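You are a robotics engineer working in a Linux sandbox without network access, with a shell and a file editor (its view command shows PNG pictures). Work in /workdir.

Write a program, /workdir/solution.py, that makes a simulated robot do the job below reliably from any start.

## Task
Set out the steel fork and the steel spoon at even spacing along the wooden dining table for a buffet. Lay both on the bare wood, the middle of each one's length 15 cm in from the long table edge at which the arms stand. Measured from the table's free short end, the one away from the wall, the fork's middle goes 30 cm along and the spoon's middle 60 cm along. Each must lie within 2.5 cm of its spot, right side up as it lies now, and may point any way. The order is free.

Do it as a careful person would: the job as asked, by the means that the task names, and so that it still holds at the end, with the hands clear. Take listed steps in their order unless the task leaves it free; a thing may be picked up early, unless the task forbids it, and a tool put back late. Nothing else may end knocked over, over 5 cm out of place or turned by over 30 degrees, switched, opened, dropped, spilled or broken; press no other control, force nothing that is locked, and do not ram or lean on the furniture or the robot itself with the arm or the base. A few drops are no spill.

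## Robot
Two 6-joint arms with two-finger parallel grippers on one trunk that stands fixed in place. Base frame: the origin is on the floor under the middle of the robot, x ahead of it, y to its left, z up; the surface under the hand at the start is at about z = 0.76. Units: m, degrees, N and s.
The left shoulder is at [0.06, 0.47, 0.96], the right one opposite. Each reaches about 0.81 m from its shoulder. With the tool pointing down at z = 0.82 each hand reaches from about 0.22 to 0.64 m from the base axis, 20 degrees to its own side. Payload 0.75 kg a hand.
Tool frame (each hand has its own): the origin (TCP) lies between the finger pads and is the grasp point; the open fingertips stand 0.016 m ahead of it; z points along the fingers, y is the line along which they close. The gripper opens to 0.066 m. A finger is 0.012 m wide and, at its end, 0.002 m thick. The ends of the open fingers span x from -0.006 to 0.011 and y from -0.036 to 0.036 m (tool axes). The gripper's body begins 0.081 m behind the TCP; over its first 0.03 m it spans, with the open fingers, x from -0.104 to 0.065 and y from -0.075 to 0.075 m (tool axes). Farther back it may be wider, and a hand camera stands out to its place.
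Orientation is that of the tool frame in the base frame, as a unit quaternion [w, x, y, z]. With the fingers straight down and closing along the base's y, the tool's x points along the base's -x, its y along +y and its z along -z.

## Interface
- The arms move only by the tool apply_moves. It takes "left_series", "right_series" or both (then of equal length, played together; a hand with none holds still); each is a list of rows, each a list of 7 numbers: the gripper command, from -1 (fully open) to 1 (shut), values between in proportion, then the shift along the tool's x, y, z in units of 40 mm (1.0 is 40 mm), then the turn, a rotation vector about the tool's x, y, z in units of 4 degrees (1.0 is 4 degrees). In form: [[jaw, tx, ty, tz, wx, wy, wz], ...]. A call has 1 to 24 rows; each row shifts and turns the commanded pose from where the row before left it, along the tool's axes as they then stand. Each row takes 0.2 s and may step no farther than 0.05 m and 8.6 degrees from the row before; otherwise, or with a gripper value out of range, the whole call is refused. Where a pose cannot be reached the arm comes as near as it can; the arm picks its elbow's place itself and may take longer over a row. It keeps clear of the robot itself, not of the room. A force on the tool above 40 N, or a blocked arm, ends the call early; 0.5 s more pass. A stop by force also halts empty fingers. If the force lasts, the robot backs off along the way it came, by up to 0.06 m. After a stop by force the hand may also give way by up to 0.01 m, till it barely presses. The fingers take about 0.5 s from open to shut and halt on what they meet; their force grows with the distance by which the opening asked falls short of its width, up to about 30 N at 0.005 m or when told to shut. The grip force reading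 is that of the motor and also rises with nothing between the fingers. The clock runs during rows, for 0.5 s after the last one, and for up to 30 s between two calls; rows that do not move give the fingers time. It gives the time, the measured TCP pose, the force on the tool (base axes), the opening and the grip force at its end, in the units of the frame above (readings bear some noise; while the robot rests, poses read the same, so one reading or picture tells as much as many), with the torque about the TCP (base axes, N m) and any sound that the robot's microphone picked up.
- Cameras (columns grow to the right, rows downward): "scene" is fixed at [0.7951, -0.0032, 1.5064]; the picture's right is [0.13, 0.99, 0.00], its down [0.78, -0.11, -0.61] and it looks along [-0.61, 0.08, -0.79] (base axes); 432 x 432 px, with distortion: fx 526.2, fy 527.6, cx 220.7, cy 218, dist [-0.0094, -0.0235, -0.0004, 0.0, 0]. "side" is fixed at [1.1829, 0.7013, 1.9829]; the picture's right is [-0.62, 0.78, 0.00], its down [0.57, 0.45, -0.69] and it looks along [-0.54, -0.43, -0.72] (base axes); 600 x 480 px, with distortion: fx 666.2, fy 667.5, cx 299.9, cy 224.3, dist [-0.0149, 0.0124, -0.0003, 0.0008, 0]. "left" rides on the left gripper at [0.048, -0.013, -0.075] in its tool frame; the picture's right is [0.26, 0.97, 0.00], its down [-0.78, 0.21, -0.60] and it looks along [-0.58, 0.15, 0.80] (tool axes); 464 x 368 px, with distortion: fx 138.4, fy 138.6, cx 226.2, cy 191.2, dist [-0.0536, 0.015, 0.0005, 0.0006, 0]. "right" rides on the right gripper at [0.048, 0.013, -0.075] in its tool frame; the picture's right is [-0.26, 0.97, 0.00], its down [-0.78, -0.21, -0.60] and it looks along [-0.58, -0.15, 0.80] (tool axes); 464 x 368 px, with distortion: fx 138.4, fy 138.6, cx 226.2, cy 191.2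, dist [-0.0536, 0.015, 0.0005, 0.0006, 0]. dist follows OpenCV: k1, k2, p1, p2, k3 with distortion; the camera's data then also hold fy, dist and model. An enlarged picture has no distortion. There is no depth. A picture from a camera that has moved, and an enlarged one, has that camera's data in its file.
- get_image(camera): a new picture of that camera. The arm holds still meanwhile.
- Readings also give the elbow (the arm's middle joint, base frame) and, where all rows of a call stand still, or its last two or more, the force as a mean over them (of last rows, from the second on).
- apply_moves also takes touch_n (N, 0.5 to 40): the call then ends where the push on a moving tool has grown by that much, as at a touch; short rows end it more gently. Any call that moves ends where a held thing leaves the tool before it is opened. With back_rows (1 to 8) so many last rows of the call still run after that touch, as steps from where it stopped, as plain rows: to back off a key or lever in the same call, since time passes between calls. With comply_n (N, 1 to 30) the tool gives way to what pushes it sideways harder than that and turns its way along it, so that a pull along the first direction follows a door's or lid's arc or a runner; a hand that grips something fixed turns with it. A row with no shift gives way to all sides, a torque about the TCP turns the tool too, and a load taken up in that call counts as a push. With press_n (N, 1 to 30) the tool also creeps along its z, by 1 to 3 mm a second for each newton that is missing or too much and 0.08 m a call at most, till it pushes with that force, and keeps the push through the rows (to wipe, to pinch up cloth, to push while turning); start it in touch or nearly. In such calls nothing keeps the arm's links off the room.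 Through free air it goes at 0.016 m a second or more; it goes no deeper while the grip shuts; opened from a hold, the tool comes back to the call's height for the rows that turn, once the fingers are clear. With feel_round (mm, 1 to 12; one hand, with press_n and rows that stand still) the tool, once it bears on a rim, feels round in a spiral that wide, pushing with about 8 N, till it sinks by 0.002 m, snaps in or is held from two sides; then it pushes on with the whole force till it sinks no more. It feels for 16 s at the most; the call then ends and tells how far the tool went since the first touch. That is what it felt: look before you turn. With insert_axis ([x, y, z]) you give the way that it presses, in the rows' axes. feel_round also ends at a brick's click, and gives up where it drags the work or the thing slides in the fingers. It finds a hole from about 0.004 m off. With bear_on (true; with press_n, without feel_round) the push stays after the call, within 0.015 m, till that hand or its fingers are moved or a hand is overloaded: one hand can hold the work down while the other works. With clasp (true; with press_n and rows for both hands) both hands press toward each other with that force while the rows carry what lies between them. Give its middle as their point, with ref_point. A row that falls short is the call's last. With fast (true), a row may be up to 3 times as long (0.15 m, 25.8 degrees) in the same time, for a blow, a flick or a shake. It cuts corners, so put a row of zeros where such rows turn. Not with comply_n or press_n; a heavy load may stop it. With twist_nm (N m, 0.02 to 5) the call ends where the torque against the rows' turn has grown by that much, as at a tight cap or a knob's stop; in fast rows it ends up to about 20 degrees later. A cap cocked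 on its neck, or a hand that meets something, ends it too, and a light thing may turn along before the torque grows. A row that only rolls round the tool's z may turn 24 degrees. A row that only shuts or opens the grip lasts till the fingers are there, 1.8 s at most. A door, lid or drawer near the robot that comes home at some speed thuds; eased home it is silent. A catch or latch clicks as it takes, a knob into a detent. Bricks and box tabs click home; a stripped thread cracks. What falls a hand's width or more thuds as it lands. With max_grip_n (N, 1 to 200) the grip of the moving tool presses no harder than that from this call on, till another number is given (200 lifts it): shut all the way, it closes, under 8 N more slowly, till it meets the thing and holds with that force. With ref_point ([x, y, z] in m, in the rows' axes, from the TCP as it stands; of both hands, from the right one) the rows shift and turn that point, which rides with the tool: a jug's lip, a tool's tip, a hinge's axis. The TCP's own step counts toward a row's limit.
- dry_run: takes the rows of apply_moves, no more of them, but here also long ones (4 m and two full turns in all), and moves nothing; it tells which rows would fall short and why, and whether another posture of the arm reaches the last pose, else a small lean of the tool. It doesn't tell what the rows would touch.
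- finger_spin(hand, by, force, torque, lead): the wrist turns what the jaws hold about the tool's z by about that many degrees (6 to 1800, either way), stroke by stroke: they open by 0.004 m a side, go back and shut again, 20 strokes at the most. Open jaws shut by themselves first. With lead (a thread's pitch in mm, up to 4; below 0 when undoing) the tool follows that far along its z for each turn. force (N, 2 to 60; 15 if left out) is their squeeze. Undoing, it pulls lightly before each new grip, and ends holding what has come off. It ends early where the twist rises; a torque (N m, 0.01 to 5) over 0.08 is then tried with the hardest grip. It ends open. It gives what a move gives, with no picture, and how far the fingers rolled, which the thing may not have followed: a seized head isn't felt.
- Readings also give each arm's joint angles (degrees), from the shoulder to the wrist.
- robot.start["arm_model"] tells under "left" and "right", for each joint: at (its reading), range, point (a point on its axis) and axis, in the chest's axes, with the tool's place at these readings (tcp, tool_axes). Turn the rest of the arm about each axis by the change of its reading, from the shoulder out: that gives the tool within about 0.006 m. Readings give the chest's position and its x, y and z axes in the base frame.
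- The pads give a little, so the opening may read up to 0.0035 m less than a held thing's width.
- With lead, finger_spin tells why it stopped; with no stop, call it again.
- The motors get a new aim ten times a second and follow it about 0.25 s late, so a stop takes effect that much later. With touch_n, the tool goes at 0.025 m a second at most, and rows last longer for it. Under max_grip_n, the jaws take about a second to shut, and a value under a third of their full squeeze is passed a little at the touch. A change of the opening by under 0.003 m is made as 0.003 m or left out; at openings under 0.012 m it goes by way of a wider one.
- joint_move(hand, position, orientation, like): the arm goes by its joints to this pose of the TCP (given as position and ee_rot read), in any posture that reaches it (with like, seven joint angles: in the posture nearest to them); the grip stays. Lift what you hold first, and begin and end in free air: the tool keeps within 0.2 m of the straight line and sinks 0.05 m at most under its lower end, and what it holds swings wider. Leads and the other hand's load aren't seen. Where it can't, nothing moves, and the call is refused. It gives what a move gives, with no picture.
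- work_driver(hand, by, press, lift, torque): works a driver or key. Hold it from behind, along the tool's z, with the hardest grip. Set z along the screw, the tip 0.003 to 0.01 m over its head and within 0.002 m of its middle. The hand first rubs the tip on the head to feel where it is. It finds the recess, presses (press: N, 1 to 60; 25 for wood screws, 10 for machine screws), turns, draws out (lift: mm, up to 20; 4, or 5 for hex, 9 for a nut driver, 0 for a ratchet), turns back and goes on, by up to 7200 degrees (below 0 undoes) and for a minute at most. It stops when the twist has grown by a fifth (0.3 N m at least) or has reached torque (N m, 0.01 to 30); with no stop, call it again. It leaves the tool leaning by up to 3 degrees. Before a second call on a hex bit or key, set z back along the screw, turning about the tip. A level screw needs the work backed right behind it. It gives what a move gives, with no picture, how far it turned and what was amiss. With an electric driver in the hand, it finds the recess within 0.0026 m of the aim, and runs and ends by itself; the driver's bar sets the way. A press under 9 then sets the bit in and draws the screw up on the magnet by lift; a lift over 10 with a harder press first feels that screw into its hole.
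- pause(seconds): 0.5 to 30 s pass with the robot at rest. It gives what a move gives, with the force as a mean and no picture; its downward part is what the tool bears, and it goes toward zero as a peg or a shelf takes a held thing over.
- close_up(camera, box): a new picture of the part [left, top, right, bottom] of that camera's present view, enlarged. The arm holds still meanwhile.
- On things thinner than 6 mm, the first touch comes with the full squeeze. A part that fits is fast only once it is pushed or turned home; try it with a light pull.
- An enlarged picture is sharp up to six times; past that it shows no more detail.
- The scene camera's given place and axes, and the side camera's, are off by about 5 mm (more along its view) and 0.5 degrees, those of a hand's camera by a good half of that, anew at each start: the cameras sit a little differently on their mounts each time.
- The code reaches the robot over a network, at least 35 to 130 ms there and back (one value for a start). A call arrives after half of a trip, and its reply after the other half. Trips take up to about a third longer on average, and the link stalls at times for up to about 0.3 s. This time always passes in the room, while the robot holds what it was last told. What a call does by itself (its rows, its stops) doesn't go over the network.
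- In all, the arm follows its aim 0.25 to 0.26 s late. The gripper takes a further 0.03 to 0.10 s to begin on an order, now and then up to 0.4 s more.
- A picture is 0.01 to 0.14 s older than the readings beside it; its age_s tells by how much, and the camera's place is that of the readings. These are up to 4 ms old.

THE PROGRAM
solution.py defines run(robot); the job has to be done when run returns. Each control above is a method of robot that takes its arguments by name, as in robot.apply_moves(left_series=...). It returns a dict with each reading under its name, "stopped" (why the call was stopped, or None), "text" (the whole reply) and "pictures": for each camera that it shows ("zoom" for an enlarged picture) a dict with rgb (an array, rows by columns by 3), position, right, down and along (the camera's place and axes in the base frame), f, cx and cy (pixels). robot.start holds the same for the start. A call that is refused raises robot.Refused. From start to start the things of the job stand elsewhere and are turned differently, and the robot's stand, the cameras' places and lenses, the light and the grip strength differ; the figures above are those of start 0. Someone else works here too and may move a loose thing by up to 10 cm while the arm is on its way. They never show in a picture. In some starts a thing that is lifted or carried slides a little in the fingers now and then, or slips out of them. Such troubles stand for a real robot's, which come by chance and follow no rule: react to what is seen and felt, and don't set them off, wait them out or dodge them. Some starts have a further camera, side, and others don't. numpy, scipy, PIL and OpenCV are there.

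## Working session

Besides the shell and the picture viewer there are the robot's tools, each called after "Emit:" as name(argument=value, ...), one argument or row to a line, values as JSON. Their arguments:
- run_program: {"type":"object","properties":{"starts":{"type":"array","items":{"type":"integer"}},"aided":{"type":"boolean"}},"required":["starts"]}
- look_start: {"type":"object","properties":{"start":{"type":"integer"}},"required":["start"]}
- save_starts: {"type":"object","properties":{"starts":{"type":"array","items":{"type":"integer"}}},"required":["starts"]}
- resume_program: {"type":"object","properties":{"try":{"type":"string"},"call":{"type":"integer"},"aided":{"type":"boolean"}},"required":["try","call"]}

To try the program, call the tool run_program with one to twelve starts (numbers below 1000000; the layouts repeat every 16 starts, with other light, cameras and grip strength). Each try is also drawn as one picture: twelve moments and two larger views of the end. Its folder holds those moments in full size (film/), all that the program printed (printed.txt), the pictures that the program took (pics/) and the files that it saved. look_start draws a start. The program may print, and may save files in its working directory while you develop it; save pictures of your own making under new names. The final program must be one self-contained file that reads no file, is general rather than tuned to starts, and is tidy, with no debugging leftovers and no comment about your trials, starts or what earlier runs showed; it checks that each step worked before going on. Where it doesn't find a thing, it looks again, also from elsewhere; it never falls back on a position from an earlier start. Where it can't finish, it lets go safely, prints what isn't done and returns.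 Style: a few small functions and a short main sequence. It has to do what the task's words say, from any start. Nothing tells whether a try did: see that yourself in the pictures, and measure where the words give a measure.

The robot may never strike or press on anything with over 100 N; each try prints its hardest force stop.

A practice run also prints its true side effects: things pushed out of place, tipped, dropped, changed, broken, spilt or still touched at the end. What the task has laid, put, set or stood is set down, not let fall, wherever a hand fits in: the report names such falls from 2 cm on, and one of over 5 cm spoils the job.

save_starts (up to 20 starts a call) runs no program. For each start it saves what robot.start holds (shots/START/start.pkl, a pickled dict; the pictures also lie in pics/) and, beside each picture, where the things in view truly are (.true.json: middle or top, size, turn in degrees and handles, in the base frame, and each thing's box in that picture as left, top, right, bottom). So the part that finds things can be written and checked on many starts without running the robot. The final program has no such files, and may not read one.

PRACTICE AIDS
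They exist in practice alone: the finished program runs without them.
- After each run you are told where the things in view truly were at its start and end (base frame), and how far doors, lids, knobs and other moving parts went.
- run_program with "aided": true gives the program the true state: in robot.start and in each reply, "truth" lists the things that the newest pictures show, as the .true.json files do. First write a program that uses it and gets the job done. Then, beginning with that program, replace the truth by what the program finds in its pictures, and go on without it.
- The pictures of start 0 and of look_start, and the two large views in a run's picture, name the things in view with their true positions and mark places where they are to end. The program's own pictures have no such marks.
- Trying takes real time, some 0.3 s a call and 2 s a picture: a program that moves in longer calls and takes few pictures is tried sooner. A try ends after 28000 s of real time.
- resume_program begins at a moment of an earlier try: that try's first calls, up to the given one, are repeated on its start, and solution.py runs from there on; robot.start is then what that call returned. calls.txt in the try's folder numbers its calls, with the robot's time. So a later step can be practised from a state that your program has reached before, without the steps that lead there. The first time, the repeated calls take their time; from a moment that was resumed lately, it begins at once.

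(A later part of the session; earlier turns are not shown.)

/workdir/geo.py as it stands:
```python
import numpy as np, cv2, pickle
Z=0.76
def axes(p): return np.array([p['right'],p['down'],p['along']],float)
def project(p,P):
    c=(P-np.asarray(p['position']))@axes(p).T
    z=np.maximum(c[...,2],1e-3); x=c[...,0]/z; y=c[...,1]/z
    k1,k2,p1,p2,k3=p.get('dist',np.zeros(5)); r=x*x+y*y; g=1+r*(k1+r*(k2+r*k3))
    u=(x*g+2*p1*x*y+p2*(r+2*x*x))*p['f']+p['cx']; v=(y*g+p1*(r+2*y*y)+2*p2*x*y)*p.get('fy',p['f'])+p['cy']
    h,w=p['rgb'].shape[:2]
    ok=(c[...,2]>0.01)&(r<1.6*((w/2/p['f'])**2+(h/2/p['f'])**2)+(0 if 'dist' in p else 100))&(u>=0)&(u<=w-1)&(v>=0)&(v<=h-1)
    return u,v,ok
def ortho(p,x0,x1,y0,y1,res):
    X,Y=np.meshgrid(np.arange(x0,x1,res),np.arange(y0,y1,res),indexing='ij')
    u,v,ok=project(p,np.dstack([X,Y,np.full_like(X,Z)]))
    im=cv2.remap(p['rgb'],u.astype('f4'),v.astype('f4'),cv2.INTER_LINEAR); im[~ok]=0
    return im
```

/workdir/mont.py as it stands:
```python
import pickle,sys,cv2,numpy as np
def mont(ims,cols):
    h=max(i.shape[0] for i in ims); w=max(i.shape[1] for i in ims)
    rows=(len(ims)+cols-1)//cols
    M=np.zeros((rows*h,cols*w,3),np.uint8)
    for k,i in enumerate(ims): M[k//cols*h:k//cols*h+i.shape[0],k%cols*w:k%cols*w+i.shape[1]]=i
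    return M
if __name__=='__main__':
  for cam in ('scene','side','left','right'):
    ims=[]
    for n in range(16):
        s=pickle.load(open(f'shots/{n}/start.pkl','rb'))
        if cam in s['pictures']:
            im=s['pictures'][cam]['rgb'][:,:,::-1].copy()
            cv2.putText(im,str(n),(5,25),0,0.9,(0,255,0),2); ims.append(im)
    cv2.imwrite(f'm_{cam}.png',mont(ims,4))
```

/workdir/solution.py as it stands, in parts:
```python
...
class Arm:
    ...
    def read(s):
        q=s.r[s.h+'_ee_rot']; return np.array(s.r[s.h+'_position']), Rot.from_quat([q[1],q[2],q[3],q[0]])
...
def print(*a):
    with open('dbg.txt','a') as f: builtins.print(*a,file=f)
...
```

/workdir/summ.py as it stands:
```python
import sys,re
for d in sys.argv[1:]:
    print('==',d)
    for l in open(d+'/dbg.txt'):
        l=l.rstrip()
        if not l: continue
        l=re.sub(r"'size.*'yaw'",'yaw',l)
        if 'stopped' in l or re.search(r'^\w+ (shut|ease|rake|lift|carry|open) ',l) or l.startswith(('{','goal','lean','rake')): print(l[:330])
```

```bash
cd /workdir; for n in 32 33 45; do python3 summ.py runs/008_start$n | grep -v -E 'ease|open|lean' | sed -e "s/, 'foot.*//; s/err.*\] w/w/" | cut -c1-260; done
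```

```text
== runs/008_start32
{'name': 'fork', 'centre': [0.485, 0.207, 0.762], yaw: -90.0, 'tilt': 0
{'name': 'fork', 'centre': [0.485, 0.207, 0.762], yaw: -90.0, 'tilt': 0
left shut t 28.3 [0.489  0.2049 0.776 ] w 0.0133 23.2
left lift t 30.4 [0.4806 0.2095 0.8033] w 0.0 17.9 stopped in row 4 (left hand): the held thing left the tool; the commanded pose is now the measured one
{'name': 'fork', 'centre': [0.478, 0.213, 0.762], yaw: -89.0, 'tilt': 0
goal [0.4  0.17 0.76] {'name': 'fork', 'centre': [0.478, 0.213, 0.762], yaw: -89.0, 'tilt': 0
{'name': 'fork', 'centre': [0.478, 0.213, 0.762], yaw: -89.0, 'tilt': 0
{'name': 'fork', 'centre': [0.478, 0.213, 0.762], yaw: -89.0, 'tilt': 0
left shut t 46.0 [0.4806 0.2115 0.776 ] w 0.0133 23.4
left lift t 47.5 [0.4725 0.2163 0.8042] w 0.0133 22.9
{'name': 'fork', 'centre': [0.472, 0.217, 0.79], yaw: -88.0, 'tilt': 2
left carry t 49.2 [0.3999 0.1736 0.7954] w 0.0133 22.7
{'name': 'fork', 'centre': [0.399, 0.175, 0.781], yaw: -88.0, 'tilt': 2
goal [0.4  0.17 0.76] {'name': 'fork', 'centre': [0.404, 0.169, 0.762], yaw: -87.0, 'tilt': 0
{'name': 'spoon', 'centre': [0.361, -0.038, 0.764], yaw: 0.0, 'tilt': 0
{'name': 'spoon', 'centre': [0.361, -0.038, 0.764], yaw: 0.0, 'tilt': 0
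right shut t 77.2 [ 0.3626 -0.0354  0.7739] w 0.0129 22.6
right lift t 78.6 [ 0.3565 -0.0432  0.7971] w 0.0129 22.4
{'name': 'spoon', 'centre': [0.353, -0.045, 0.782], yaw: -2.0, 'tilt': 8
right carry t 79.7 [ 0.3597 -0.0438  0.8019] w 0.0 18.0 stopped in row 1 (right hand): the held thing left the tool; the commanded pose is now the measured one
{'name': 'spoon', 'centre': [0.349, -0.045, 0.764], yaw: -2.0, 'tilt': 0
goal [ 0.4  -0.13  0.76] {'name': 'spoon', 'centre': [0.349, -0.045, 0.764], yaw: -2.0, 'tilt': 0
{'name': 'spoon', 'centre': [0.349, -0.045, 0.764], yaw: -2.0, 'tilt': 0
{'name': 'spoon', 'centre': [0.349, -0.045, 0.764], yaw: -2.0, 'tilt': 0
right shut t 96.2 [ 0.3517 -0.0421  0.7738] w 0.0129 23.0
right lift t 97.6 [ 0.3452 -0.0499  0.8034] w 0.0129 23.2
{'name': 'spoon', 'centre': [0.343, -0.052, 0.793], yaw: -3.0, 'tilt': 2
right carry t 99.5 [ 0.3948 -0.1293  0.7949] w 0.0129 23.5
{'name': 'spoon', 'centre': [0.392, -0.131, 0.784], yaw: -4.0, 'tilt': 1
goal [ 0.4  -0.13  0.76] {'name': 'spoon', 'centre': [0.4, -0.125, 0.764], yaw: -4.0, 'tilt': 0
== runs/008_start33
{'name': 'fork', 'centre': [0.514, 0.186, 0.762], yaw: -90.0, 'tilt': 0
{'name': 'fork', 'centre': [0.514, 0.186, 0.762], yaw: -90.0, 'tilt': 0
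left shut t 26.6 [0.5142 0.1831 0.776 ] w 0.0133 31.8
left lift t 28.0 [0.5077 0.1875 0.8004] w 0.0136 0.0
{'name': 'fork', 'centre': [0.508, 0.19, 0.763], yaw: -91.0, 'tilt': 1
left carry t 29.0 [0.5076 0.187  0.8045] w 0.0 25.6 stopped in row 1 (left hand): the held thing left the tool; the commanded pose is now the measured one
{'name': 'fork', 'centre': [0.508, 0.19, 0.762], yaw: -91.0, 'tilt': 0
goal [0.4  0.17 0.76] {'name': 'fork', 'centre': [0.508, 0.19, 0.762], yaw: -91.0, 'tilt': 0
{'name': 'fork', 'centre': [0.508, 0.19, 0.762], yaw: -91.0, 'tilt': 0
{'name': 'fork', 'centre': [0.508, 0.19, 0.762], yaw: -91.0, 'tilt': 0
left shut t 44.0 [0.5105 0.1878 0.7762] w 0.0133 31.9
left lift t 46.1 [0.5028 0.1927 0.8025] w 0.0 22.5 stopped in row 4 (left hand): the held thing left the tool; the commanded pose is now the measured one
{'name': 'fork', 'centre': [0.502, 0.197, 0.762], yaw: -92.0, 'tilt': 0
goal [0.4  0.17 0.76] {'name': 'fork', 'centre': [0.502, 0.197, 0.762], yaw: -92.0, 'tilt': 0
{'name': 'fork', 'centre': [0.502, 0.197, 0.762], yaw: -92.0, 'tilt': 0
{'name': 'fork', 'centre': [0.502, 0.197, 0.762], yaw: -92.0, 'tilt': 0
left shut t 61.8 [0.5039 0.1944 0.7759] w 0.0133 32.2
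left lift t 63.1 [0.4969 0.1988 0.8022] w 0.0133 31.6
{'name': 'fork', 'centre': [0.497, 0.202, 0.788], yaw: -93.0, 'tilt': 3
left carry t 65.0 [0.4006 0.1732 0.7968] w 0.0133 31.6
{'name': 'fork', 'centre': [0.401, 0.177, 0.783], yaw: -93.0, 'tilt': 2
goal [0.4  0.17 0.76] {'name': 'fork', 'centre': [0.406, 0.17, 0.762], yaw: -93.0, 'tilt': 0
{'name': 'spoon', 'centre': [0.371, -0.028, 0.764], yaw: 0.0, 'tilt': 0
{'name': 'spoon', 'centre': [0.371, -0.028, 0.764], yaw: 0.0, 'tilt': 0
right shut t 92.0 [ 0.3736 -0.0266  0.7763] w 0.0129 31.8
right lift t 94.2 [ 0.3679 -0.0339  0.798 ] w 0.0 25.5 stopped in row 4 (right hand): the held thing left the tool; the commanded pose is now the measured one
{'name': 'spoon', 'centre': [0.366, -0.03, 0.764], yaw: -6.0, 'tilt': 0
goal [ 0.4  -0.13  0.76] {'name': 'spoon', 'centre': [0.366, -0.03, 0.764], yaw: -6.0, 'tilt': 0
{'name': 'spoon', 'centre': [0.366, -0.03, 0.764], yaw: -6.0, 'tilt': 0
{'name': 'spoon', 'centre': [0.366, -0.03, 0.764], yaw: -6.0, 'tilt': 0
right shut t 108.2 [ 0.3684 -0.0278  0.7764] w 0.013 32.0
right lift t 109.5 [ 0.3632 -0.0352  0.8046] w 0.0129 32.2
{'name': 'spoon', 'centre': [0.363, -0.031, 0.791], yaw: -12.0, 'tilt': 3
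right carry t 111.8 [ 0.3945 -0.1237  0.7982] w 0.0 25.6 stopped in row 6 (right hand): the held thing left the tool; the commanded pose is now the measured one
{'name': 'spoon', 'centre': [0.376, -0.079, 0.764], yaw: -9.0, 'tilt': 0
goal [ 0.4  -0.13  0.76] {'name': 'spoon', 'centre': [0.376, -0.079, 0.764], yaw: -9.0, 'tilt': 0
{'name': 'spoon', 'centre': [0.376, -0.079, 0.764], yaw: -9.0, 'tilt': 0
{'name': 'spoon', 'centre': [0.376, -0.079, 0.764], yaw: -9.0, 'tilt': 0
right shut t 126.6 [ 0.3785 -0.0771  0.776 ] w 0.0129 31.9
right lift t 128.0 [ 0.3735 -0.0839  0.8046] w 0.0129 32.4
{'name': 'spoon', 'centre': [0.372, -0.08, 0.792], yaw: -15.0, 'tilt': 2
right carry t 129.2 [ 0.3973 -0.1297  0.7961] w 0.0129 31.8
{'name': 'spoon', 'centre': [0.397, -0.126, 0.783], yaw: -16.0, 'tilt': 3
goal [ 0.4  -0.13  0.76] {'name': 'spoon', 'centre': [0.403, -0.122, 0.764], yaw: -16.0, 'tilt': 0
== runs/008_start45
{'name': 'fork', 'centre': [0.481, 0.151, 0.762], yaw: -90.0, 'tilt': 0
{'name': 'fork', 'centre': [0.481, 0.151, 0.762], yaw: -90.0, 'tilt': 0
left shut t 26.0 [0.4836 0.1489 0.7774] w 0.0133 33.1
left lift t 27.4 [0.4755 0.1551 0.7993] w 0.0133 33.2
{'name': 'fork', 'centre': [0.475, 0.158, 0.783], yaw: -94.0, 'tilt': 2
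left carry t 29.0 [0.3987 0.1238 0.7912] w 0.0133 32.6
{'name': 'fork', 'centre': [0.397, 0.126, 0.775], yaw: -94.0, 'tilt': 1
goal [0.4  0.12 0.76] {'name': 'fork', 'centre': [0.403, 0.119, 0.762], yaw: -94.0, 'tilt': 0
{'name': 'spoon', 'centre': [0.335, -0.049, 0.764], yaw: 0.0, 'tilt': 0
{'name': 'spoon', 'centre': [0.335, -0.049, 0.764], yaw: 0.0, 'tilt': 0
right shut t 55.0 [ 0.3377 -0.0476  0.7752] w 0.0128 33.2
right lift t 56.3 [ 0.3329 -0.0548  0.8034] w 0.0128 33.2
{'name': 'spoon', 'centre': [0.329, -0.058, 0.792], yaw: 0.0, 'tilt': 3
right carry t 59.1 [ 0.3957 -0.1815  0.7957] w 0.0 26.0 stopped in row 8 (right hand): the held thing left the tool; the commanded pose is now the measured one
{'name': 'spoon', 'centre': [0.375, -0.151, 0.764], yaw: 1.0, 'tilt': 0
goal [ 0.4  -0.18  0.76] {'name': 'spoon', 'centre': [0.375, -0.151, 0.764], yaw: 1.0, 'tilt': 0
{'name': 'spoon', 'centre': [0.375, -0.151, 0.764], yaw: 1.0, 'tilt': 0
{'name': 'spoon', 'centre': [0.375, -0.151, 0.764], yaw: 1.0, 'tilt': 0
right shut t 73.5 [ 0.3792 -0.1488  0.7751] w 0.0128 33.4
right lift t 74.8 [ 0.3713 -0.1561  0.8064] w 0.0128 32.7
{'name': 'spoon', 'centre': [0.365, -0.158, 0.795], yaw: 0.0, 'tilt': 1
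right carry t 76.0 [ 0.3993 -0.1782  0.8068] w 0.0128 33.1
{'name': 'spoon', 'centre': [0.395, -0.18, 0.795], yaw: 0.0, 'tilt': 1
goal [ 0.4  -0.18  0.76] {'name': 'spoon', 'centre': [0.4, -0.178, 0.764], yaw: 0.0, 'tilt': 0
```

```bash
cd /workdir; cat >> geo.py <<'E'
import glob
def logs(): 
    return {int(d.split('start')[1]):d for d in sorted(glob.glob('runs/007_start*')+glob.glob('runs/008_start*'))}
def comp(pics,*a):
    im=None
    for p in pics:
        o=ortho(p,*a)
        if im is None: im=o
        else: m=o.any(2); im[m]=o[m]
    return im
E
python3 - <<'E'
from geo import *
from mont import mont
ims=[]
for n in (33,41,46,44):
    L=pickle.load(open(logs()[n]+'/log.pkl','rb'))
    for l in L:
        if l['tag']=='survey':
            o=comp(l['pics'],0.1,0.65,-0.55,0.65,0.0025); f=o.astype('f4')+6
            c=np.log(f[...,1]/f[...,2])+np.log(f[...,0]/f[...,2])
            ims+= [o[:,:,::-1], cv2.applyColorMap(np.clip(c*110,0,255).astype('u1'),cv2.COLORMAP_TURBO)]
cv2.imwrite('v.png',mont(ims,4))
E
```

```text
(no output)
```

View /workdir/v.png

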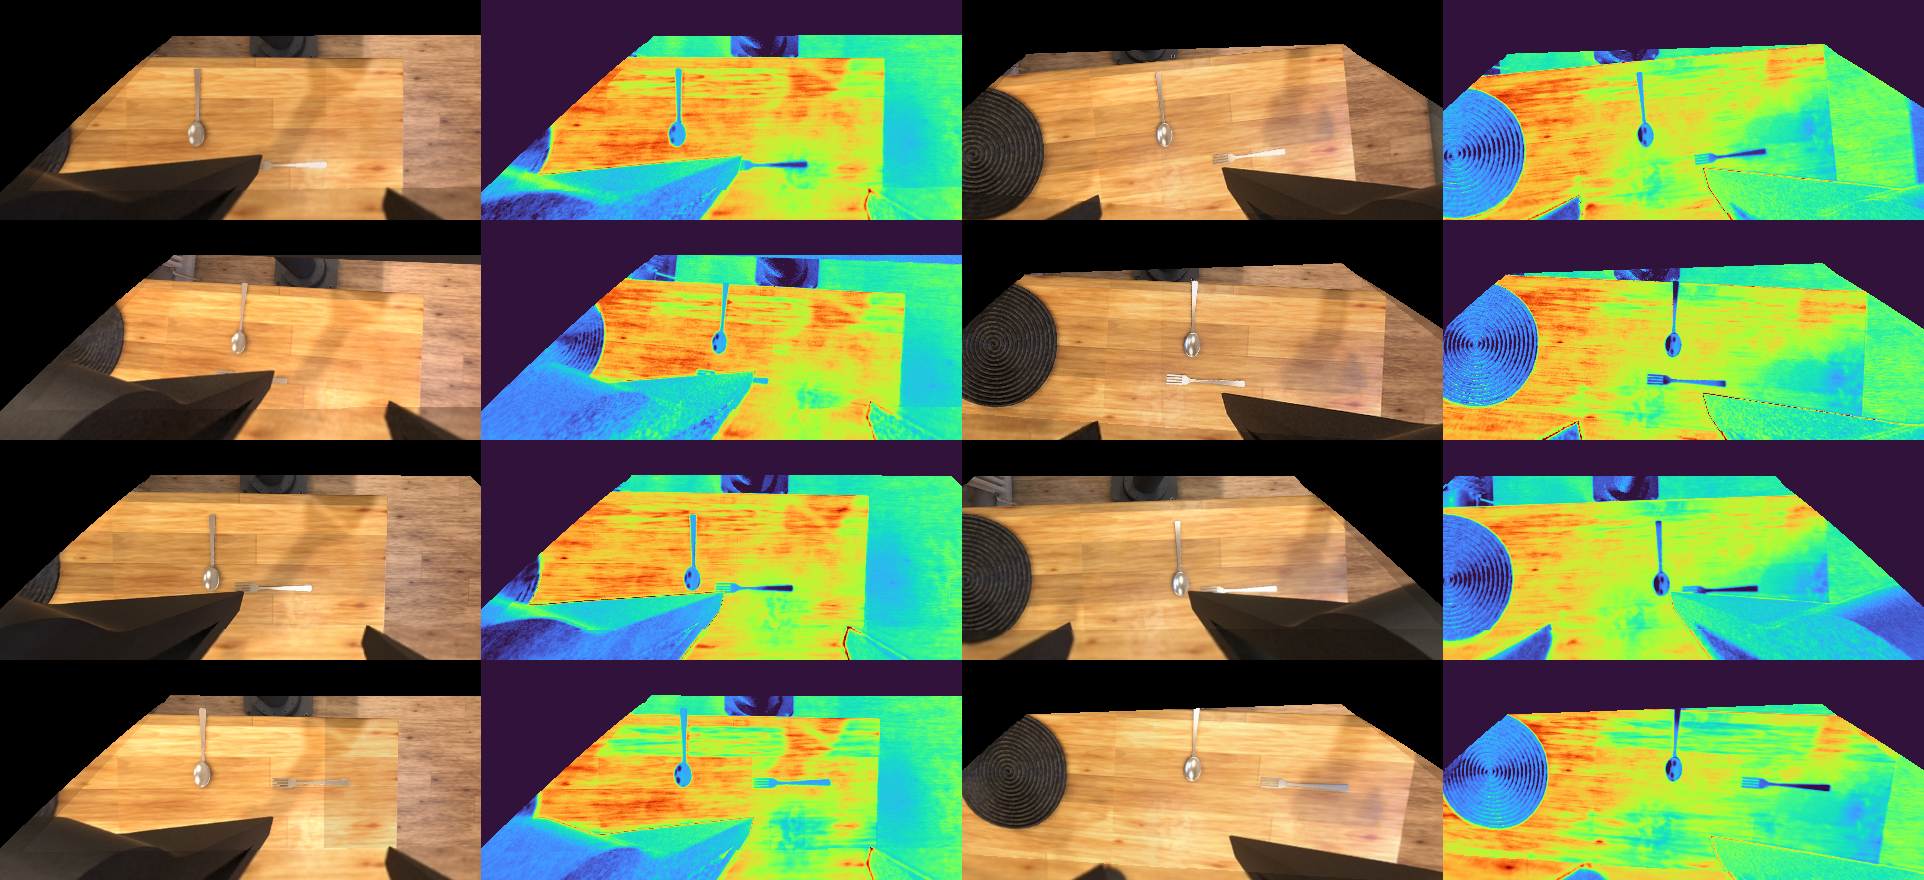

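```bash
cd /workdir; cat > perc.py <<'E'
import itertools

import cv2
import numpy as np
from scipy.optimize import least_squares
from scipy.spatial.transform import Rotation as Rot

TABLE_Z = 0.76
UP = np.array([0.0, 0.0, 1.0])


def unit(angle):
    return np.array([np.cos(angle), np.sin(angle), 0.0])


def lattice(centre, half, cell, yaw=0.0):
    """Points of a square grid on the table top; its first index runs along yaw."""
    steps = np.arange(-round(half / cell), round(half / cell) + 1) * cell
    middle = np.array([centre[0], centre[1], TABLE_Z])
    return middle + steps[:, None, None] * unit(yaw) + steps[None, :, None] * unit(yaw + np.pi / 2)


def blur(values, mask, sigma):
    """Gaussian mean over the masked cells only."""
    weight = mask.astype(np.float32)
    return cv2.GaussianBlur(values * weight, (0, 0), sigma) / (cv2.GaussianBlur(weight, (0, 0), sigma) + 1e-6)


def morph(mask, operation, radius):
    size = 2 * max(1, round(radius)) + 1
    disc = cv2.getStructuringElement(cv2.MORPH_ELLIPSE, (size, size))
    return cv2.morphologyEx(mask.astype(np.uint8), operation, disc) > 0


def colours(picture, rays):
    """The picture's colour along each ray from its camera, and which rays it shows."""
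    local = (rays @ np.array([picture["right"], picture["down"], picture["along"]]).T).astype(np.float32)
    depth = np.maximum(local[..., 2], 1e-3)
    x, y = local[..., 0] / depth, local[..., 1] / depth
    k1, k2, p1, p2, k3 = picture.get("dist", np.zeros(5))
    r2 = np.minimum(x * x + y * y, 9.0)
    gain = 1 + r2 * (k1 + r2 * (k2 + r2 * k3))
    u = (x * gain + 2 * p1 * x * y + p2 * (r2 + 2 * x * x)) * picture["f"] + picture["cx"]
    v = (y * gain + p1 * (r2 + 2 * y * y) + 2 * p2 * x * y) * picture.get("fy", picture["f"]) + picture["cy"]
    rows, columns = picture["rgb"].shape[:2]
    shown = (r2 < 5) & (u > 1) & (u < columns - 2) & (v > 1) & (v < rows - 2)
    rgb = cv2.remap(picture["rgb"], u.astype(np.float32), v.astype(np.float32), cv2.INTER_LINEAR)
    return rgb.astype(np.float32), shown


def warmth(rgb):
    """How orange a colour is: high on the table's wood, lower on the floor, low on steel."""
    red, green, blue = np.moveaxis(np.log(rgb + 6), -1, 0)
    return red + green - 2 * blue


def grain(rgb, shown, cell, scale):
    """Texture of the wood at the given scale (m), free of shading, and where it is valid."""
    wood = morph(shown & (rgb[..., 0] > 75) & (warmth(rgb) > 0.85), cv2.MORPH_ERODE, 0.004 / cell)
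    light = np.log(rgb[..., 1] + rgb[..., 2] + 12)
    detail = blur(light, wood, scale / cell) - blur(light, wood, 4 * scale / cell)
    return detail / np.sqrt(blur(detail ** 2, wood, 8 * scale / cell) + 1e-5), wood


class View:
    """The pictures that one camera took from one place, and the correction of its stated pose."""

    def __init__(self, pictures, on_hand):
        self.pictures = pictures
        self.stated = np.array(pictures[0]["position"])
        self.error = np.zeros(6)  # rotation vector and shift
        self.spread = np.repeat([np.radians(4.0), 0.005] if on_hand else [np.radians(0.4), 0.005], 3)

    @property
    def place(self):
        return self.stated + self.error[3:]

    def rays(self, points):
        return (points - self.place) @ Rot.from_rotvec(self.error[:3]).as_matrix()

    def hits(self, rays, error):
        """Where the rays meet the table top under a trial correction."""
        start, rays = self.stated + error[3:], rays @ Rot.from_rotvec(error[:3]).as_matrix().T
        return start[:2] + rays[:, :2] * ((TABLE_Z - start[2]) / rays[:, 2:])

    def chart(self, points, feature, *arguments):
        """A feature on a grid of table points; enlarged pictures overlay the plain one."""
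        rays = self.rays(points)
        values, valid = np.zeros(points.shape[:2], np.float32), np.zeros(points.shape[:2], bool)
        for picture in self.pictures:
            new, known = feature(*colours(picture, rays), *arguments)
            values[known] = new[known]
            valid |= known
        return values, valid


def aim_roughly(view, references, centre, half):
    """Search all small turns of the camera for the one at which its grain fits the references."""
    height = view.place[2] - TABLE_Z
    cell = 0.004
    scale = max(0.003, 0.012 * height)
    points = lattice(centre, half, cell)
    charts = [other.chart(points, grain, cell, scale) for other in references]
    known = sum(v for v, _ in charts) / np.sqrt(np.maximum(1, sum(m.astype(int) for _, m in charts)))
    known = np.pad(known, 1)
    values, valid = view.chart(points, grain, cell, scale)
    chosen = np.flatnonzero(valid)
    chosen = chosen[::max(1, len(chosen) // 2500)]
    rays, values = view.rays(points.reshape(-1, 3)[chosen]), values.ravel()[chosen]
    def fit(turn):
        cells = np.rint((view.hits(rays, np.r_[turn, view.error[3:]]) - points[0, 0, :2]) / cell) + 1
        cells = np.clip(cells, 0, len(known) - 1).astype(int)
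        return known[cells[:, 0], cells[:, 1]] @ values
    turns = np.radians(list(itertools.product(np.arange(-9, 9.1, 1.2), repeat=3)))
    sc=np.array([fit(t) for t in turns])
    view.error[:3] = turns[sc.argmax()]
    far=np.linalg.norm(turns-turns[sc.argmax()],axis=1)>np.radians(4)
    view.dbg=(round(sc.max()/max(1,len(values)),2),round(sc[far].max()/max(1,len(values)),2))


def match_patches(first, second, reach):
    """Cells at which patches of one grain chart are found again in another."""
    (a, a_valid), (b, b_valid) = first, second
    size, pairs = 14, []
    cover = cv2.blur((a_valid & b_valid).astype(np.float32), (2 * size + 1, 2 * size + 1))
    far = size + reach
    for i, j in itertools.product(range(far, len(a) - far, size), repeat=2):
        if cover[i, j] < 0.8:
            continue
        score = cv2.matchTemplate(b[i - far:i + far + 1, j - far:j + far + 1],
                                  a[i - size:i + size + 1, j - size:j + size + 1], cv2.TM_CCOEFF_NORMED)
        p, q = np.unravel_index(score.argmax(), score.shape)
        if score[p, q] > 0.5 and 0 < p < 2 * reach and 0 < q < 2 * reach:
            fine = [(s[0] - s[2]) / (2 * (s[0] - 2 * s[1] + s[2]) - 1e-9)
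                    for s in (score[p - 1:p + 2, q], score[p, q - 1:q + 2])]
            pairs.append([(i, j), (i + p - reach + fine[0], j + q - reach + fine[1])])
    return np.array(pairs).reshape(-1, 2, 2)


def align(views, references, centre, half, cell):
    """Correct the views' poses so that all agree on the wood's grain; count the agreeing patches."""
    points = lattice(centre, half, cell)
    charts = {view: view.chart(points, grain, cell, cell) for view in references}
    for reach in (12, 5):
        charts.update({view: view.chart(points, grain, cell, cell) for view in views})
        links = []
        for a, b in [*itertools.combinations(views, 2), *itertools.product(views, references)]:
            found = points[0, 0] + np.pad(match_patches(charts[a], charts[b], reach) * cell, ((0, 0), (0, 0), (0, 1)))
            links.append((a, a.rays(found[:, 0]), b, b.rays(found[:, 1])))

        def gaps(errors):
            trial = dict(zip(views, errors.reshape(-1, 6)))
            return np.concatenate([a.hits(ra, trial[a]) - b.hits(rb, trial.get(b, b.error)) for a, ra, b, rb in links])

        errors, spread = np.ravel([v.error for v in views]), np.ravel([v.spread for v in views])
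        for width in (8, 4, 2, 1, 1):
            weight = 1 / np.sqrt(1 + (np.linalg.norm(gaps(errors), axis=1, keepdims=True) / (width * cell)) ** 2)
            errors = least_squares(lambda e: np.r_[(gaps(e) * weight).ravel() / cell, e / spread], errors, x_scale=spread).x
        for view, error in zip(views, errors.reshape(-1, 6)):
            view.error = error
    g=np.linalg.norm(gaps(errors), axis=1)
    views[0].dbg2=[len(l[1]) for l in links]
    return int((g < cell).sum()),len(g)
E
cat > t1.py <<'E'
from perc import *
from geo import logs
import pickle,time,sys
np.set_printoptions(precision=1,suppress=True,linewidth=200)
def truth(L):
    T={t['name']:t for t in L[0]['truth']}
    tb=T['dining table']; al=unit(np.radians(tb['yaw'])); inn=np.cross([0,0,1],al); corner=np.array(tb['top'])-0.67*al-0.45*inn
    return T,corner,al,inn
def survey(L,side=True,zoom=True):
    T,corner,al,inn=truth(L); c=corner+0.4*al+0.2*inn
    fixed=[View(l['pics'] if zoom else l['pics'][:1],False) for l in L if l['tag']=='parked' and (side or l['cam']=='scene')]
    hands=[View(l['pics'],True) for l in L if l['tag']=='survey']
    for h in hands: aim_roughly(h,fixed,c,0.45)
    e0=[h.error[:3].copy() for h in hands]
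    n=align(hands+fixed,[],c,0.5,0.002)
    return fixed,hands,n,e0
if __name__=='__main__':
  for n,d in logs().items():
    L=pickle.load(open(d+'/log.pkl','rb'))
    for side,zoom in ((True,True),(False,False)):
        t=time.time(); fixed,hands,k,e0=survey(L,side,zoom)
        print(n,k,hands[0].dbg2,[h.dbg for h in hands],'%.1fs'%(time.time()-t),*[(np.degrees(e),np.degrees(h.error[:3]),h.error[3:]*1000) for h,e in zip(hands,e0)][:1],np.degrees(fixed[0].error[:3]),fixed[0].error[3:]*1000)
E
python3 t1.py | sed -e 's/np.float32//g; s/np.float64//g; s/array//g'
```

```text
18 (1252, 1487) [223, 269, 277, 177, 306, 235] [((0.48), (0.31)), ((0.61), (0.33))] 2.4s (([ 0.6, -1.8, -0.6]), ([ 0.9, -2.1, -1.7]), ([ 3.8, -1.4, -6.5])) [ 0.1 -0.5 -0.1] [-3.3 -0.6  1.6]
18 (535, 680) [221, 273, 186] [((0.42), (0.24)), ((0.39), (0.23))] 1.4s (([ 0.6, -0.6, -0.6]), ([ 0.9, -1.9, -1.5]), ([ 0.6, -1.1, -7.1])) [ 0.1 -0.3  0.1] [-2.8 -0.5  0.6]
19 (1562, 1822) [248, 302, 297, 282, 321, 372] [((0.71), (0.35)), ((0.63), (0.41))] 2.6s (([-4.2,  1.8,  4.2]), ([-4. ,  1.4,  4.4]), ([ 1. , -2.1,  0.4])) [-0.6  0.2  0.1] [ -0.9  -0.3 -14.2]
19 (685, 839) [250, 304, 285] [((0.47), (0.26)), ((0.45), (0.28))] 1.6s (([-3. ,  1.8,  4.2]), ([-4. ,  1.5,  4.4]), ([ 2.1, -0.5,  1.9])) [-0.6  0.   0.1] [ 1.4 -0.3 -9.8]
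5 (1308, 1701) [229, 308, 257, 314, 267, 326] [((0.55), (0.31)), ((0.75), (0.46))] 2.5s (([-0.6, -0.6, -0.6]), ([-1.3, -2. , -1.6]), ([-4.2,  5.3,  0.5])) [ 0.2 -0.3 -0.4] [ 5.4 -8.3 -7.5]
5 (605, 850) [221, 312, 317] [((0.51), (0.24)), ((0.56), (0.31))] 1.6s (([-0.6, -1.8, -0.6]), ([-1.4, -2. , -1.7]), ([-3.2,  5. ,  1.7])) [ 0.1 -0.3 -0.4] [ 4.9 -8.1 -4.4]
32 (1249, 1575) [256, 203, 299, 231, 322, 264] [((0.34), (0.19)), ((0.45), (0.25))] 2.5s (([-3. ,  1.8, -0.6]), ([-2.2,  1.9, -1.2]), ([ 3.6,  4.3, -2.6])) [-0.3 -0.4 -0.4] [ 2.1 -0.7 -3.5]
32 (529, 686) [259, 197, 230] [((0.24), (0.13)), ((0.33), (0.18))] 1.5s (([-1.8,  4.2, -0.6]), ([-2.2,  1.9, -0.8]), ([ 0. ,  2.2, -2.8])) [-0.2 -0.4 -0.1] [ 0.1  1.9 -5. ]
33 (1117, 1404) [216, 195, 247, 230, 271, 245] [((0.55), (0.3)), ((0.64), (0.33))] 2.3s (([ 3. , -0.6,  0.6]), ([ 1.6, -0.7,  0.3]), ([ 3.6,  2.4, -6.5])) [-0.2 -0.4  0.3] [-2.8 -8.1 -5.8]
33 (543, 650) [215, 203, 232] [((0.29), (0.2)), ((0.36), (0.21))] 1.4s (([ 3. , -0.6, -0.6]), ([ 1.6, -0.5,  0.6]), ([ 1.6,  2.6, -5.2])) [-0.2 -0.4  0.5] [-1.9 -7.1 -5.1]
36 (1016, 1287) [193, 144, 318, 160, 271, 201] [((0.59), (0.31)), ((0.62), (0.36))] 2.2s (([ 0.6, -1.8, -0.6]), ([ 0.5, -2. , -1.6]), ([ 0. ,  1.4, -3.5])) [-0.2 -0.   0.1] [-3.4  3.8 -0.6]
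36 (404, 495) [197, 142, 156] [((0.3), (0.19)), ((0.32), (0.22))] 1.3s (([ 0.6, -1.8, -0.6]), ([ 0.6, -1.8, -1.9]), ([ 0.6,  1.4, -4.2])) [-0.1  0.  -0.2] [-4.9  2.  -2.4]
38 (1264, 1577) [190, 239, 287, 309, 226, 326] [((0.72), (0.36)), ((0.66), (0.4))] 2.4s (([ 1.8,  0.6, -0.6]), ([ 1.3,  1.3, -1. ]), ([-1.1,  2. , -1.9])) [ 0.2  0.1 -0.3] [ 6.5 -1.  -9. ]
38 (620, 749) [192, 239, 318] [((0.46), (0.26)), ((0.54), (0.31))] 1.5s (([ 0.6,  0.6, -0.6]), ([ 1.2,  1.3, -0.5]), ([-1. ,  2.3, -0.1])) [0.1 0.2 0.1] [ 3.6 -1.7 -5.4]
39 (1387, 1674) [239, 274, 283, 254, 283, 341] [((0.61), (0.31)), ((0.77), (0.41))] 2.4s (([-1.8,  0.6, -3. ]), ([-1.4,  0.7, -1.9]), ([-0.4,  0.4, -1.2])) [0.8 0.  0. ] [ 0.2 -0.3 -6.8]
39 (628, 766) [237, 277, 252] [((0.49), (0.25)), ((0.57), (0.29))] 1.4s (([-1.8,  0.6, -3. ]), ([-1.4,  0.7, -1.8]), ([-0.9,  0.5,  0.3])) [ 0.8 -0.1  0. ] [ 0.2 -1.1 -4.9]
40 (1126, 1415) [194, 219, 241, 227, 251, 283] [((0.54), (0.29)), ((0.61), (0.35))] 2.3s (([ 0.6,  1.8, -1.8]), ([ 0.5,  1.3, -1.2]), ([-0.5,  4.3,  2.2])) [-0.1 -0.1 -0.1] [ 4.  -3.7 -5.7]
40 (500, 613) [189, 202, 222] [((0.35), (0.21)), ((0.41), (0.25))] 1.4s (([ 1.8,  3. , -0.6]), ([ 0.5,  1.2, -1.1]), ([-2.5,  2.1,  0.6])) [-0.2 -0.  -0. ] [ 2.8 -3.  -7.4]
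41 (811, 1078) [215, 123, 262, 142, 221, 115] [((0.33), (0.24)), ((0.27), (0.17))] 2.0s (([-4.2,  1.8,  3. ]), ([-4.2,  2.8,  3.7]), ([ 3. , -0.7,  3.2])) [-0.4  0.3 -0.6] [-9.6  1.1 -1.2]
41 (387, 486) [205, 132, 149] [((0.18), (0.15)), ((0.25), (0.21))] 1.3s (([-5.4,  0.6,  4.2]), ([-4.2,  2.2,  3.9]), ([ 1.4, -0.8,  3.5])) [-0.3  0.3 -0.4] [-5.2  2.5  0.2]
42 (1139, 1357) [196, 182, 266, 176, 278, 259] [((0.6), (0.37)), ((0.69), (0.39))] 2.3s (([ 1.8, -0.6, -0.6]), ([ 1.2, -0.9, -0.2]), ([-3.5,  0.7, -1.5])) [ 0.2 -0.1 -0.4] [-0.9  2.4 -2.4]
42 (433, 548) [197, 178, 173] [((0.37), (0.22)), ((0.37), (0.26))] 1.3s (([0.6, 0.6, 0.6]), ([ 1.3, -0.8, -0.2]), ([-2.7,  0.1, -1.9])) [ 0.2 -0.2 -0.4] [-3.4  3.3 -3.7]
43 (1572, 1928) [254, 319, 323, 295, 349, 388] [((0.48), (0.26)), ((0.54), (0.26))] 2.5s (([-4.2, -0.6, -0.6]), ([-3.5, -1. ,  0.2]), ([-3.2, -3.7, -0.6])) [ 0.1  0.  -0.3] [ 7.3 -1.8 -8.4]
43 (688, 864) [255, 315, 294] [((0.41), (0.24)), ((0.45), (0.28))] 1.5s (([-4.2,  0.6,  0.6]), ([-3.4, -0.9,  0.4]), ([-4.2, -3.1,  1. ])) [ 0.2 -0.  -0.2] [ 6.  -1.7 -8. ]
44 (1135, 1369) [188, 161, 255, 201, 329, 235] [((0.48), (0.27)), ((0.69), (0.33))] 2.2s (([ 3. , -0.6, -0.6]), ([ 3.7, -1.7,  0.3]), ([-1.8, -1.5, -2. ])) [ 0.1 -0.2  0.2] [ 3.8 -1.8  1.9]
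44 (475, 556) [192, 166, 198] [((0.28), (0.18)), ((0.4), (0.22))] 1.3s (([ 4.2, -0.6,  0.6]), ([ 3.7, -1.6,  0.3]), ([-2.2, -1.8, -1.6])) [ 0.3 -0.1  0.2] [ 4.3 -3.3  0.9]
45 (938, 1200) [238, 223, 171, 230, 166, 172] [((0.5), (0.25)), ((0.53), (0.31))] 2.1s (([ 0.6, -1.8, -4.2]), ([-0.3, -1.9, -4.7]), ([ 1. ,  4. , -6.7])) [ 0.3 -0.1  0.2] [ 3.   0.9 -4.4]
45 (512, 690) [237, 220, 233] [((0.39), (0.22)), ((0.41), (0.21))] 1.4s (([-0.6, -1.8, -5.4]), ([-0.4, -1.9, -4.9]), ([ 1.1,  4.3, -7.9])) [ 0.3 -0.1  0. ] [ 0.6  0.5 -5.3]
46 (990, 1197) [198, 243, 175, 237, 127, 217] [((0.53), (0.3)), ((0.63), (0.35))] 2.0s (([ 1.8, -1.8,  0.6]), ([ 1. , -1.9,  0.9]), ([ 1.7,  1.8, -6.3])) [ 0.6 -0.3  0.1] [-2.  -0.3 -3.2]
46 (555, 673) [200, 237, 236] [((0.42), (0.23)), ((0.5), (0.28))] 1.3s (([ 0.6, -1.8, -0.6]), ([ 1. , -1.9,  1. ]), ([ 0.9,  1.4, -5. ])) [ 0.7 -0.3  0.1] [-0.8 -0.9 -1.9]
```

```bash
cd /workdir; cat > t2.py <<'E'
from perc import *
import pickle,json,glob
np.set_printoptions(precision=2,suppress=True,linewidth=200)
rows=[]
for n in range(32):
    s=pickle.load(open(f'shots/{n}/start.pkl','rb'))
    tb=[t for t in json.load(open(f'shots/{n}/pics/000_scene.true.json'))['things'] if t['name']=='dining table'][0]
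    al=unit(np.radians(tb['yaw'])); inn=np.cross([0,0,1],al); corner=np.array(tb['top'])-0.67*al-0.45*inn
    P=lattice(corner+0.6*al+0.3*inn,1.0,0.005); a=(P-corner)@al; b=(P-corner)@inn
    regs=dict(wood=(a>.05)&(a<1.2)&(b>.05)&(b<.5),end=(a<-.07)&(a>-.2)&(b>0)&(b<.6),near=(b<-.03)&(b>-.1)&(a>0)&(a<.7),wall=(a>1.42)&(a<1.6)&(b>0)&(b<.8))
    for c,p in s['pictures'].items():
        rgb,ok=colours(p,P-p['position']); w=warmth(rgb); lit=ok&(rgb[...,0]>90)
        f=p['rgb'].astype('f4'); top=np.percentile(warmth(f)[f[...,0]>90],90)
        r=[n,top]
        for k,m in regs.items():
            m=m&lit; r+=list(np.percentile(w[m],[10,50,90])) if m.sum()>100 else [np.nan]*3
        m=regs['wood']&ok&(w>1.2); r.append(np.percentile(rgb[...,0][m],3) if m.sum()>100 else np.nan)
        g=np.log(rgb[...,1]+6)-np.log(rgb[...,2]+6)
        for k,m in regs.items():
            m=m&lit; r+=[np.median(g[m]) if m.sum()>100 else np.nan]
        rows.append(r)
R=np.array(rows)
names=['top']+[k+q for k in regs for q in ('10','50','90')]+['R3']+['gb_'+k for k in regs]
for i,k in enumerate(names): print(k,np.nanpercentile(R[:,i+1],[0,5,50,95,100]),' rel',np.nanpercentile(R[:,i+1]/R[:,1],[0,5,50,95,100]),' diff',np.nanpercentile(R[:,i+1]-R[:,1],[0,5,50,95,100]),np.isfinite(R[:,i+1]).sum())
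E
python3 t2.py
```

```text
top [1.04 1.4  1.66 1.84 1.97]  rel [1. 1. 1. 1. 1.]  diff [0. 0. 0. 0. 0.] 128
wood10 [0.34 0.8  1.13 1.48 1.64]  rel [0.24 0.53 0.69 0.84 1.04]  diff [-1.08 -0.75 -0.52 -0.26  0.04] 128
wood50 [0.92 1.27 1.46 1.65 1.81]  rel [0.74 0.84 0.88 0.95 1.27]  diff [-0.32 -0.27 -0.2  -0.09  0.28] 128
wood90 [1.21 1.5  1.68 1.84 2.01]  rel [0.96 0.97 1.01 1.08 1.39]  diff [-0.06 -0.04  0.02  0.12  0.4 ] 128
end10 [-0.54  0.62  0.87  1.03  1.1 ]  rel [-0.44  0.42  0.54  0.62  0.69]  diff [-1.77 -0.98 -0.77 -0.56 -0.48] 72
end50 [0.11 0.74 0.96 1.1  1.2 ]  rel [0.07 0.47 0.59 0.68 0.75]  diff [-1.47 -0.89 -0.68 -0.47 -0.4 ] 72
end90 [0.2  0.81 1.04 1.2  1.29]  rel [0.12 0.49 0.63 0.76 0.82]  diff [-1.41 -0.86 -0.61 -0.35 -0.23] 72
near10 [-0.13  0.22  0.72  0.89  0.93]  rel [-0.09  0.13  0.45  0.53  0.83]  diff [-1.58 -1.4  -0.92 -0.69 -0.18] 79
near50 [-0.07  0.28  0.85  1.05  1.65]  rel [-0.05  0.18  0.52  0.65  1.59]  diff [-1.52 -1.3  -0.78 -0.51  0.61] 79
near90 [-0.01  0.32  0.95  1.16  1.94]  rel [-0.01  0.21  0.58  0.71  1.87]  diff [-1.46 -1.28 -0.7  -0.44  0.9 ] 79
wall10 [0.15 0.18 0.28 0.45 0.48]  rel [0.09 0.12 0.17 0.25 0.29]  diff [-1.5  -1.48 -1.35 -1.14 -0.73] 51
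wall50 [0.18 0.2  0.31 0.5  1.42]  rel [0.11 0.13 0.2  0.32 0.82]  diff [-1.47 -1.44 -1.33 -0.87 -0.32] 51
wall90 [0.22 0.24 0.34 1.38 1.64]  rel [0.15 0.15 0.22 0.82 0.94]  diff [-1.45 -1.4  -1.28 -0.3  -0.1 ] 51
R3 [ 38.    55.51 145.5  180.   206.  ]  rel [ 19.93  34.7   85.48 113.19 143.92]  diff [ 36.09  53.87 143.85 178.45 204.57] 128
gb_wood [0.33 0.5  0.57 0.64 0.69]  rel [0.27 0.32 0.34 0.37 0.48]  diff [-1.29 -1.2  -1.09 -0.91 -0.54] 128
gb_end [0.04 0.26 0.33 0.38 0.4 ]  rel [0.03 0.16 0.2  0.23 0.24]  diff [-1.57 -1.51 -1.32 -1.08 -1.02] 72
gb_near [-0.04  0.09  0.3   0.37  0.63]  rel [-0.03  0.06  0.18  0.23  0.61]  diff [-1.66 -1.53 -1.35 -1.09 -0.41] 79
gb_wall [0.04 0.05 0.09 0.15 0.53]  rel [0.02 0.03 0.06 0.09 0.3 ]  diff [-1.84 -1.76 -1.56 -1.25 -0.95] 51
```

```bash
cd /workdir; python3 - <<'E'
s=open('perc.py').read()
s=s.replace("""            return np.concatenate([a.hits(ra, trial[a]) - b.hits(rb, trial.get(b, b.error)) for a, ra, b, rb in links])
""","""            return np.concatenate([(a.hits(ra, trial[a]) - b.hits(rb, trial.get(b, b.error)))
                                   / (1 + trial[a][5] / (a.stated[2] - TABLE_Z)) for a, ra, b, rb in links])
""")
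open('perc.py','w').write(s)
E
cat > t3.py <<'E'
from t1 import *
from mont import mont
ims=[]
for n in (43,38):
    L=pickle.load(open(logs()[n]+'/log.pkl','rb'))
    fixed,hands,k,e0=survey(L)
    for l in L:
        if l['tag'].startswith('hover0.14'):
            name=l['tag'].split()[1]; t=[t for t in l['truth'] if t['name']==name][0]
            v=View(l['pics'],True); c=np.array(t['centre'])
            aim_roughly(v,fixed+hands,c,0.25); k=align([v],fixed+hands,c,0.25,0.002); print(k,v.dbg,np.degrees(v.error[:3]),v.error[3:]*1000)
            P=lattice(c,0.11,0.00025,np.radians(t['yaw'])); P[...,2]+=0.002
            im=colours(l['pics'][-1],v.rays(P))[0].astype('u1')[:,340:541,::-1].transpose(1,0,2).copy()
            im[::40,::2]//=2; im[::2,::40]//=2
            ims.append(im)
cv2.imwrite('v.png',mont(ims,1))
E
python3 t3.py
```

```text
(185, 324) (np.float64(0.79), np.float64(0.42)) [-3.4 -2.5  0.8] [ 0.4  3.  -0.8]
(306, 368) (np.float64(1.05), np.float64(0.59)) [-1.3 -2.2  3.7] [-2.6  4.5 -0.1]
(302, 377) (np.float64(1.18), np.float64(0.62)) [ 1.6  1.3 -1.2] [-1.9  0.2  0.3]
(303, 340) (np.float64(0.96), np.float64(0.55)) [-1.4 -0.7 -1.2] [-5.9  2.2  1.1]
```

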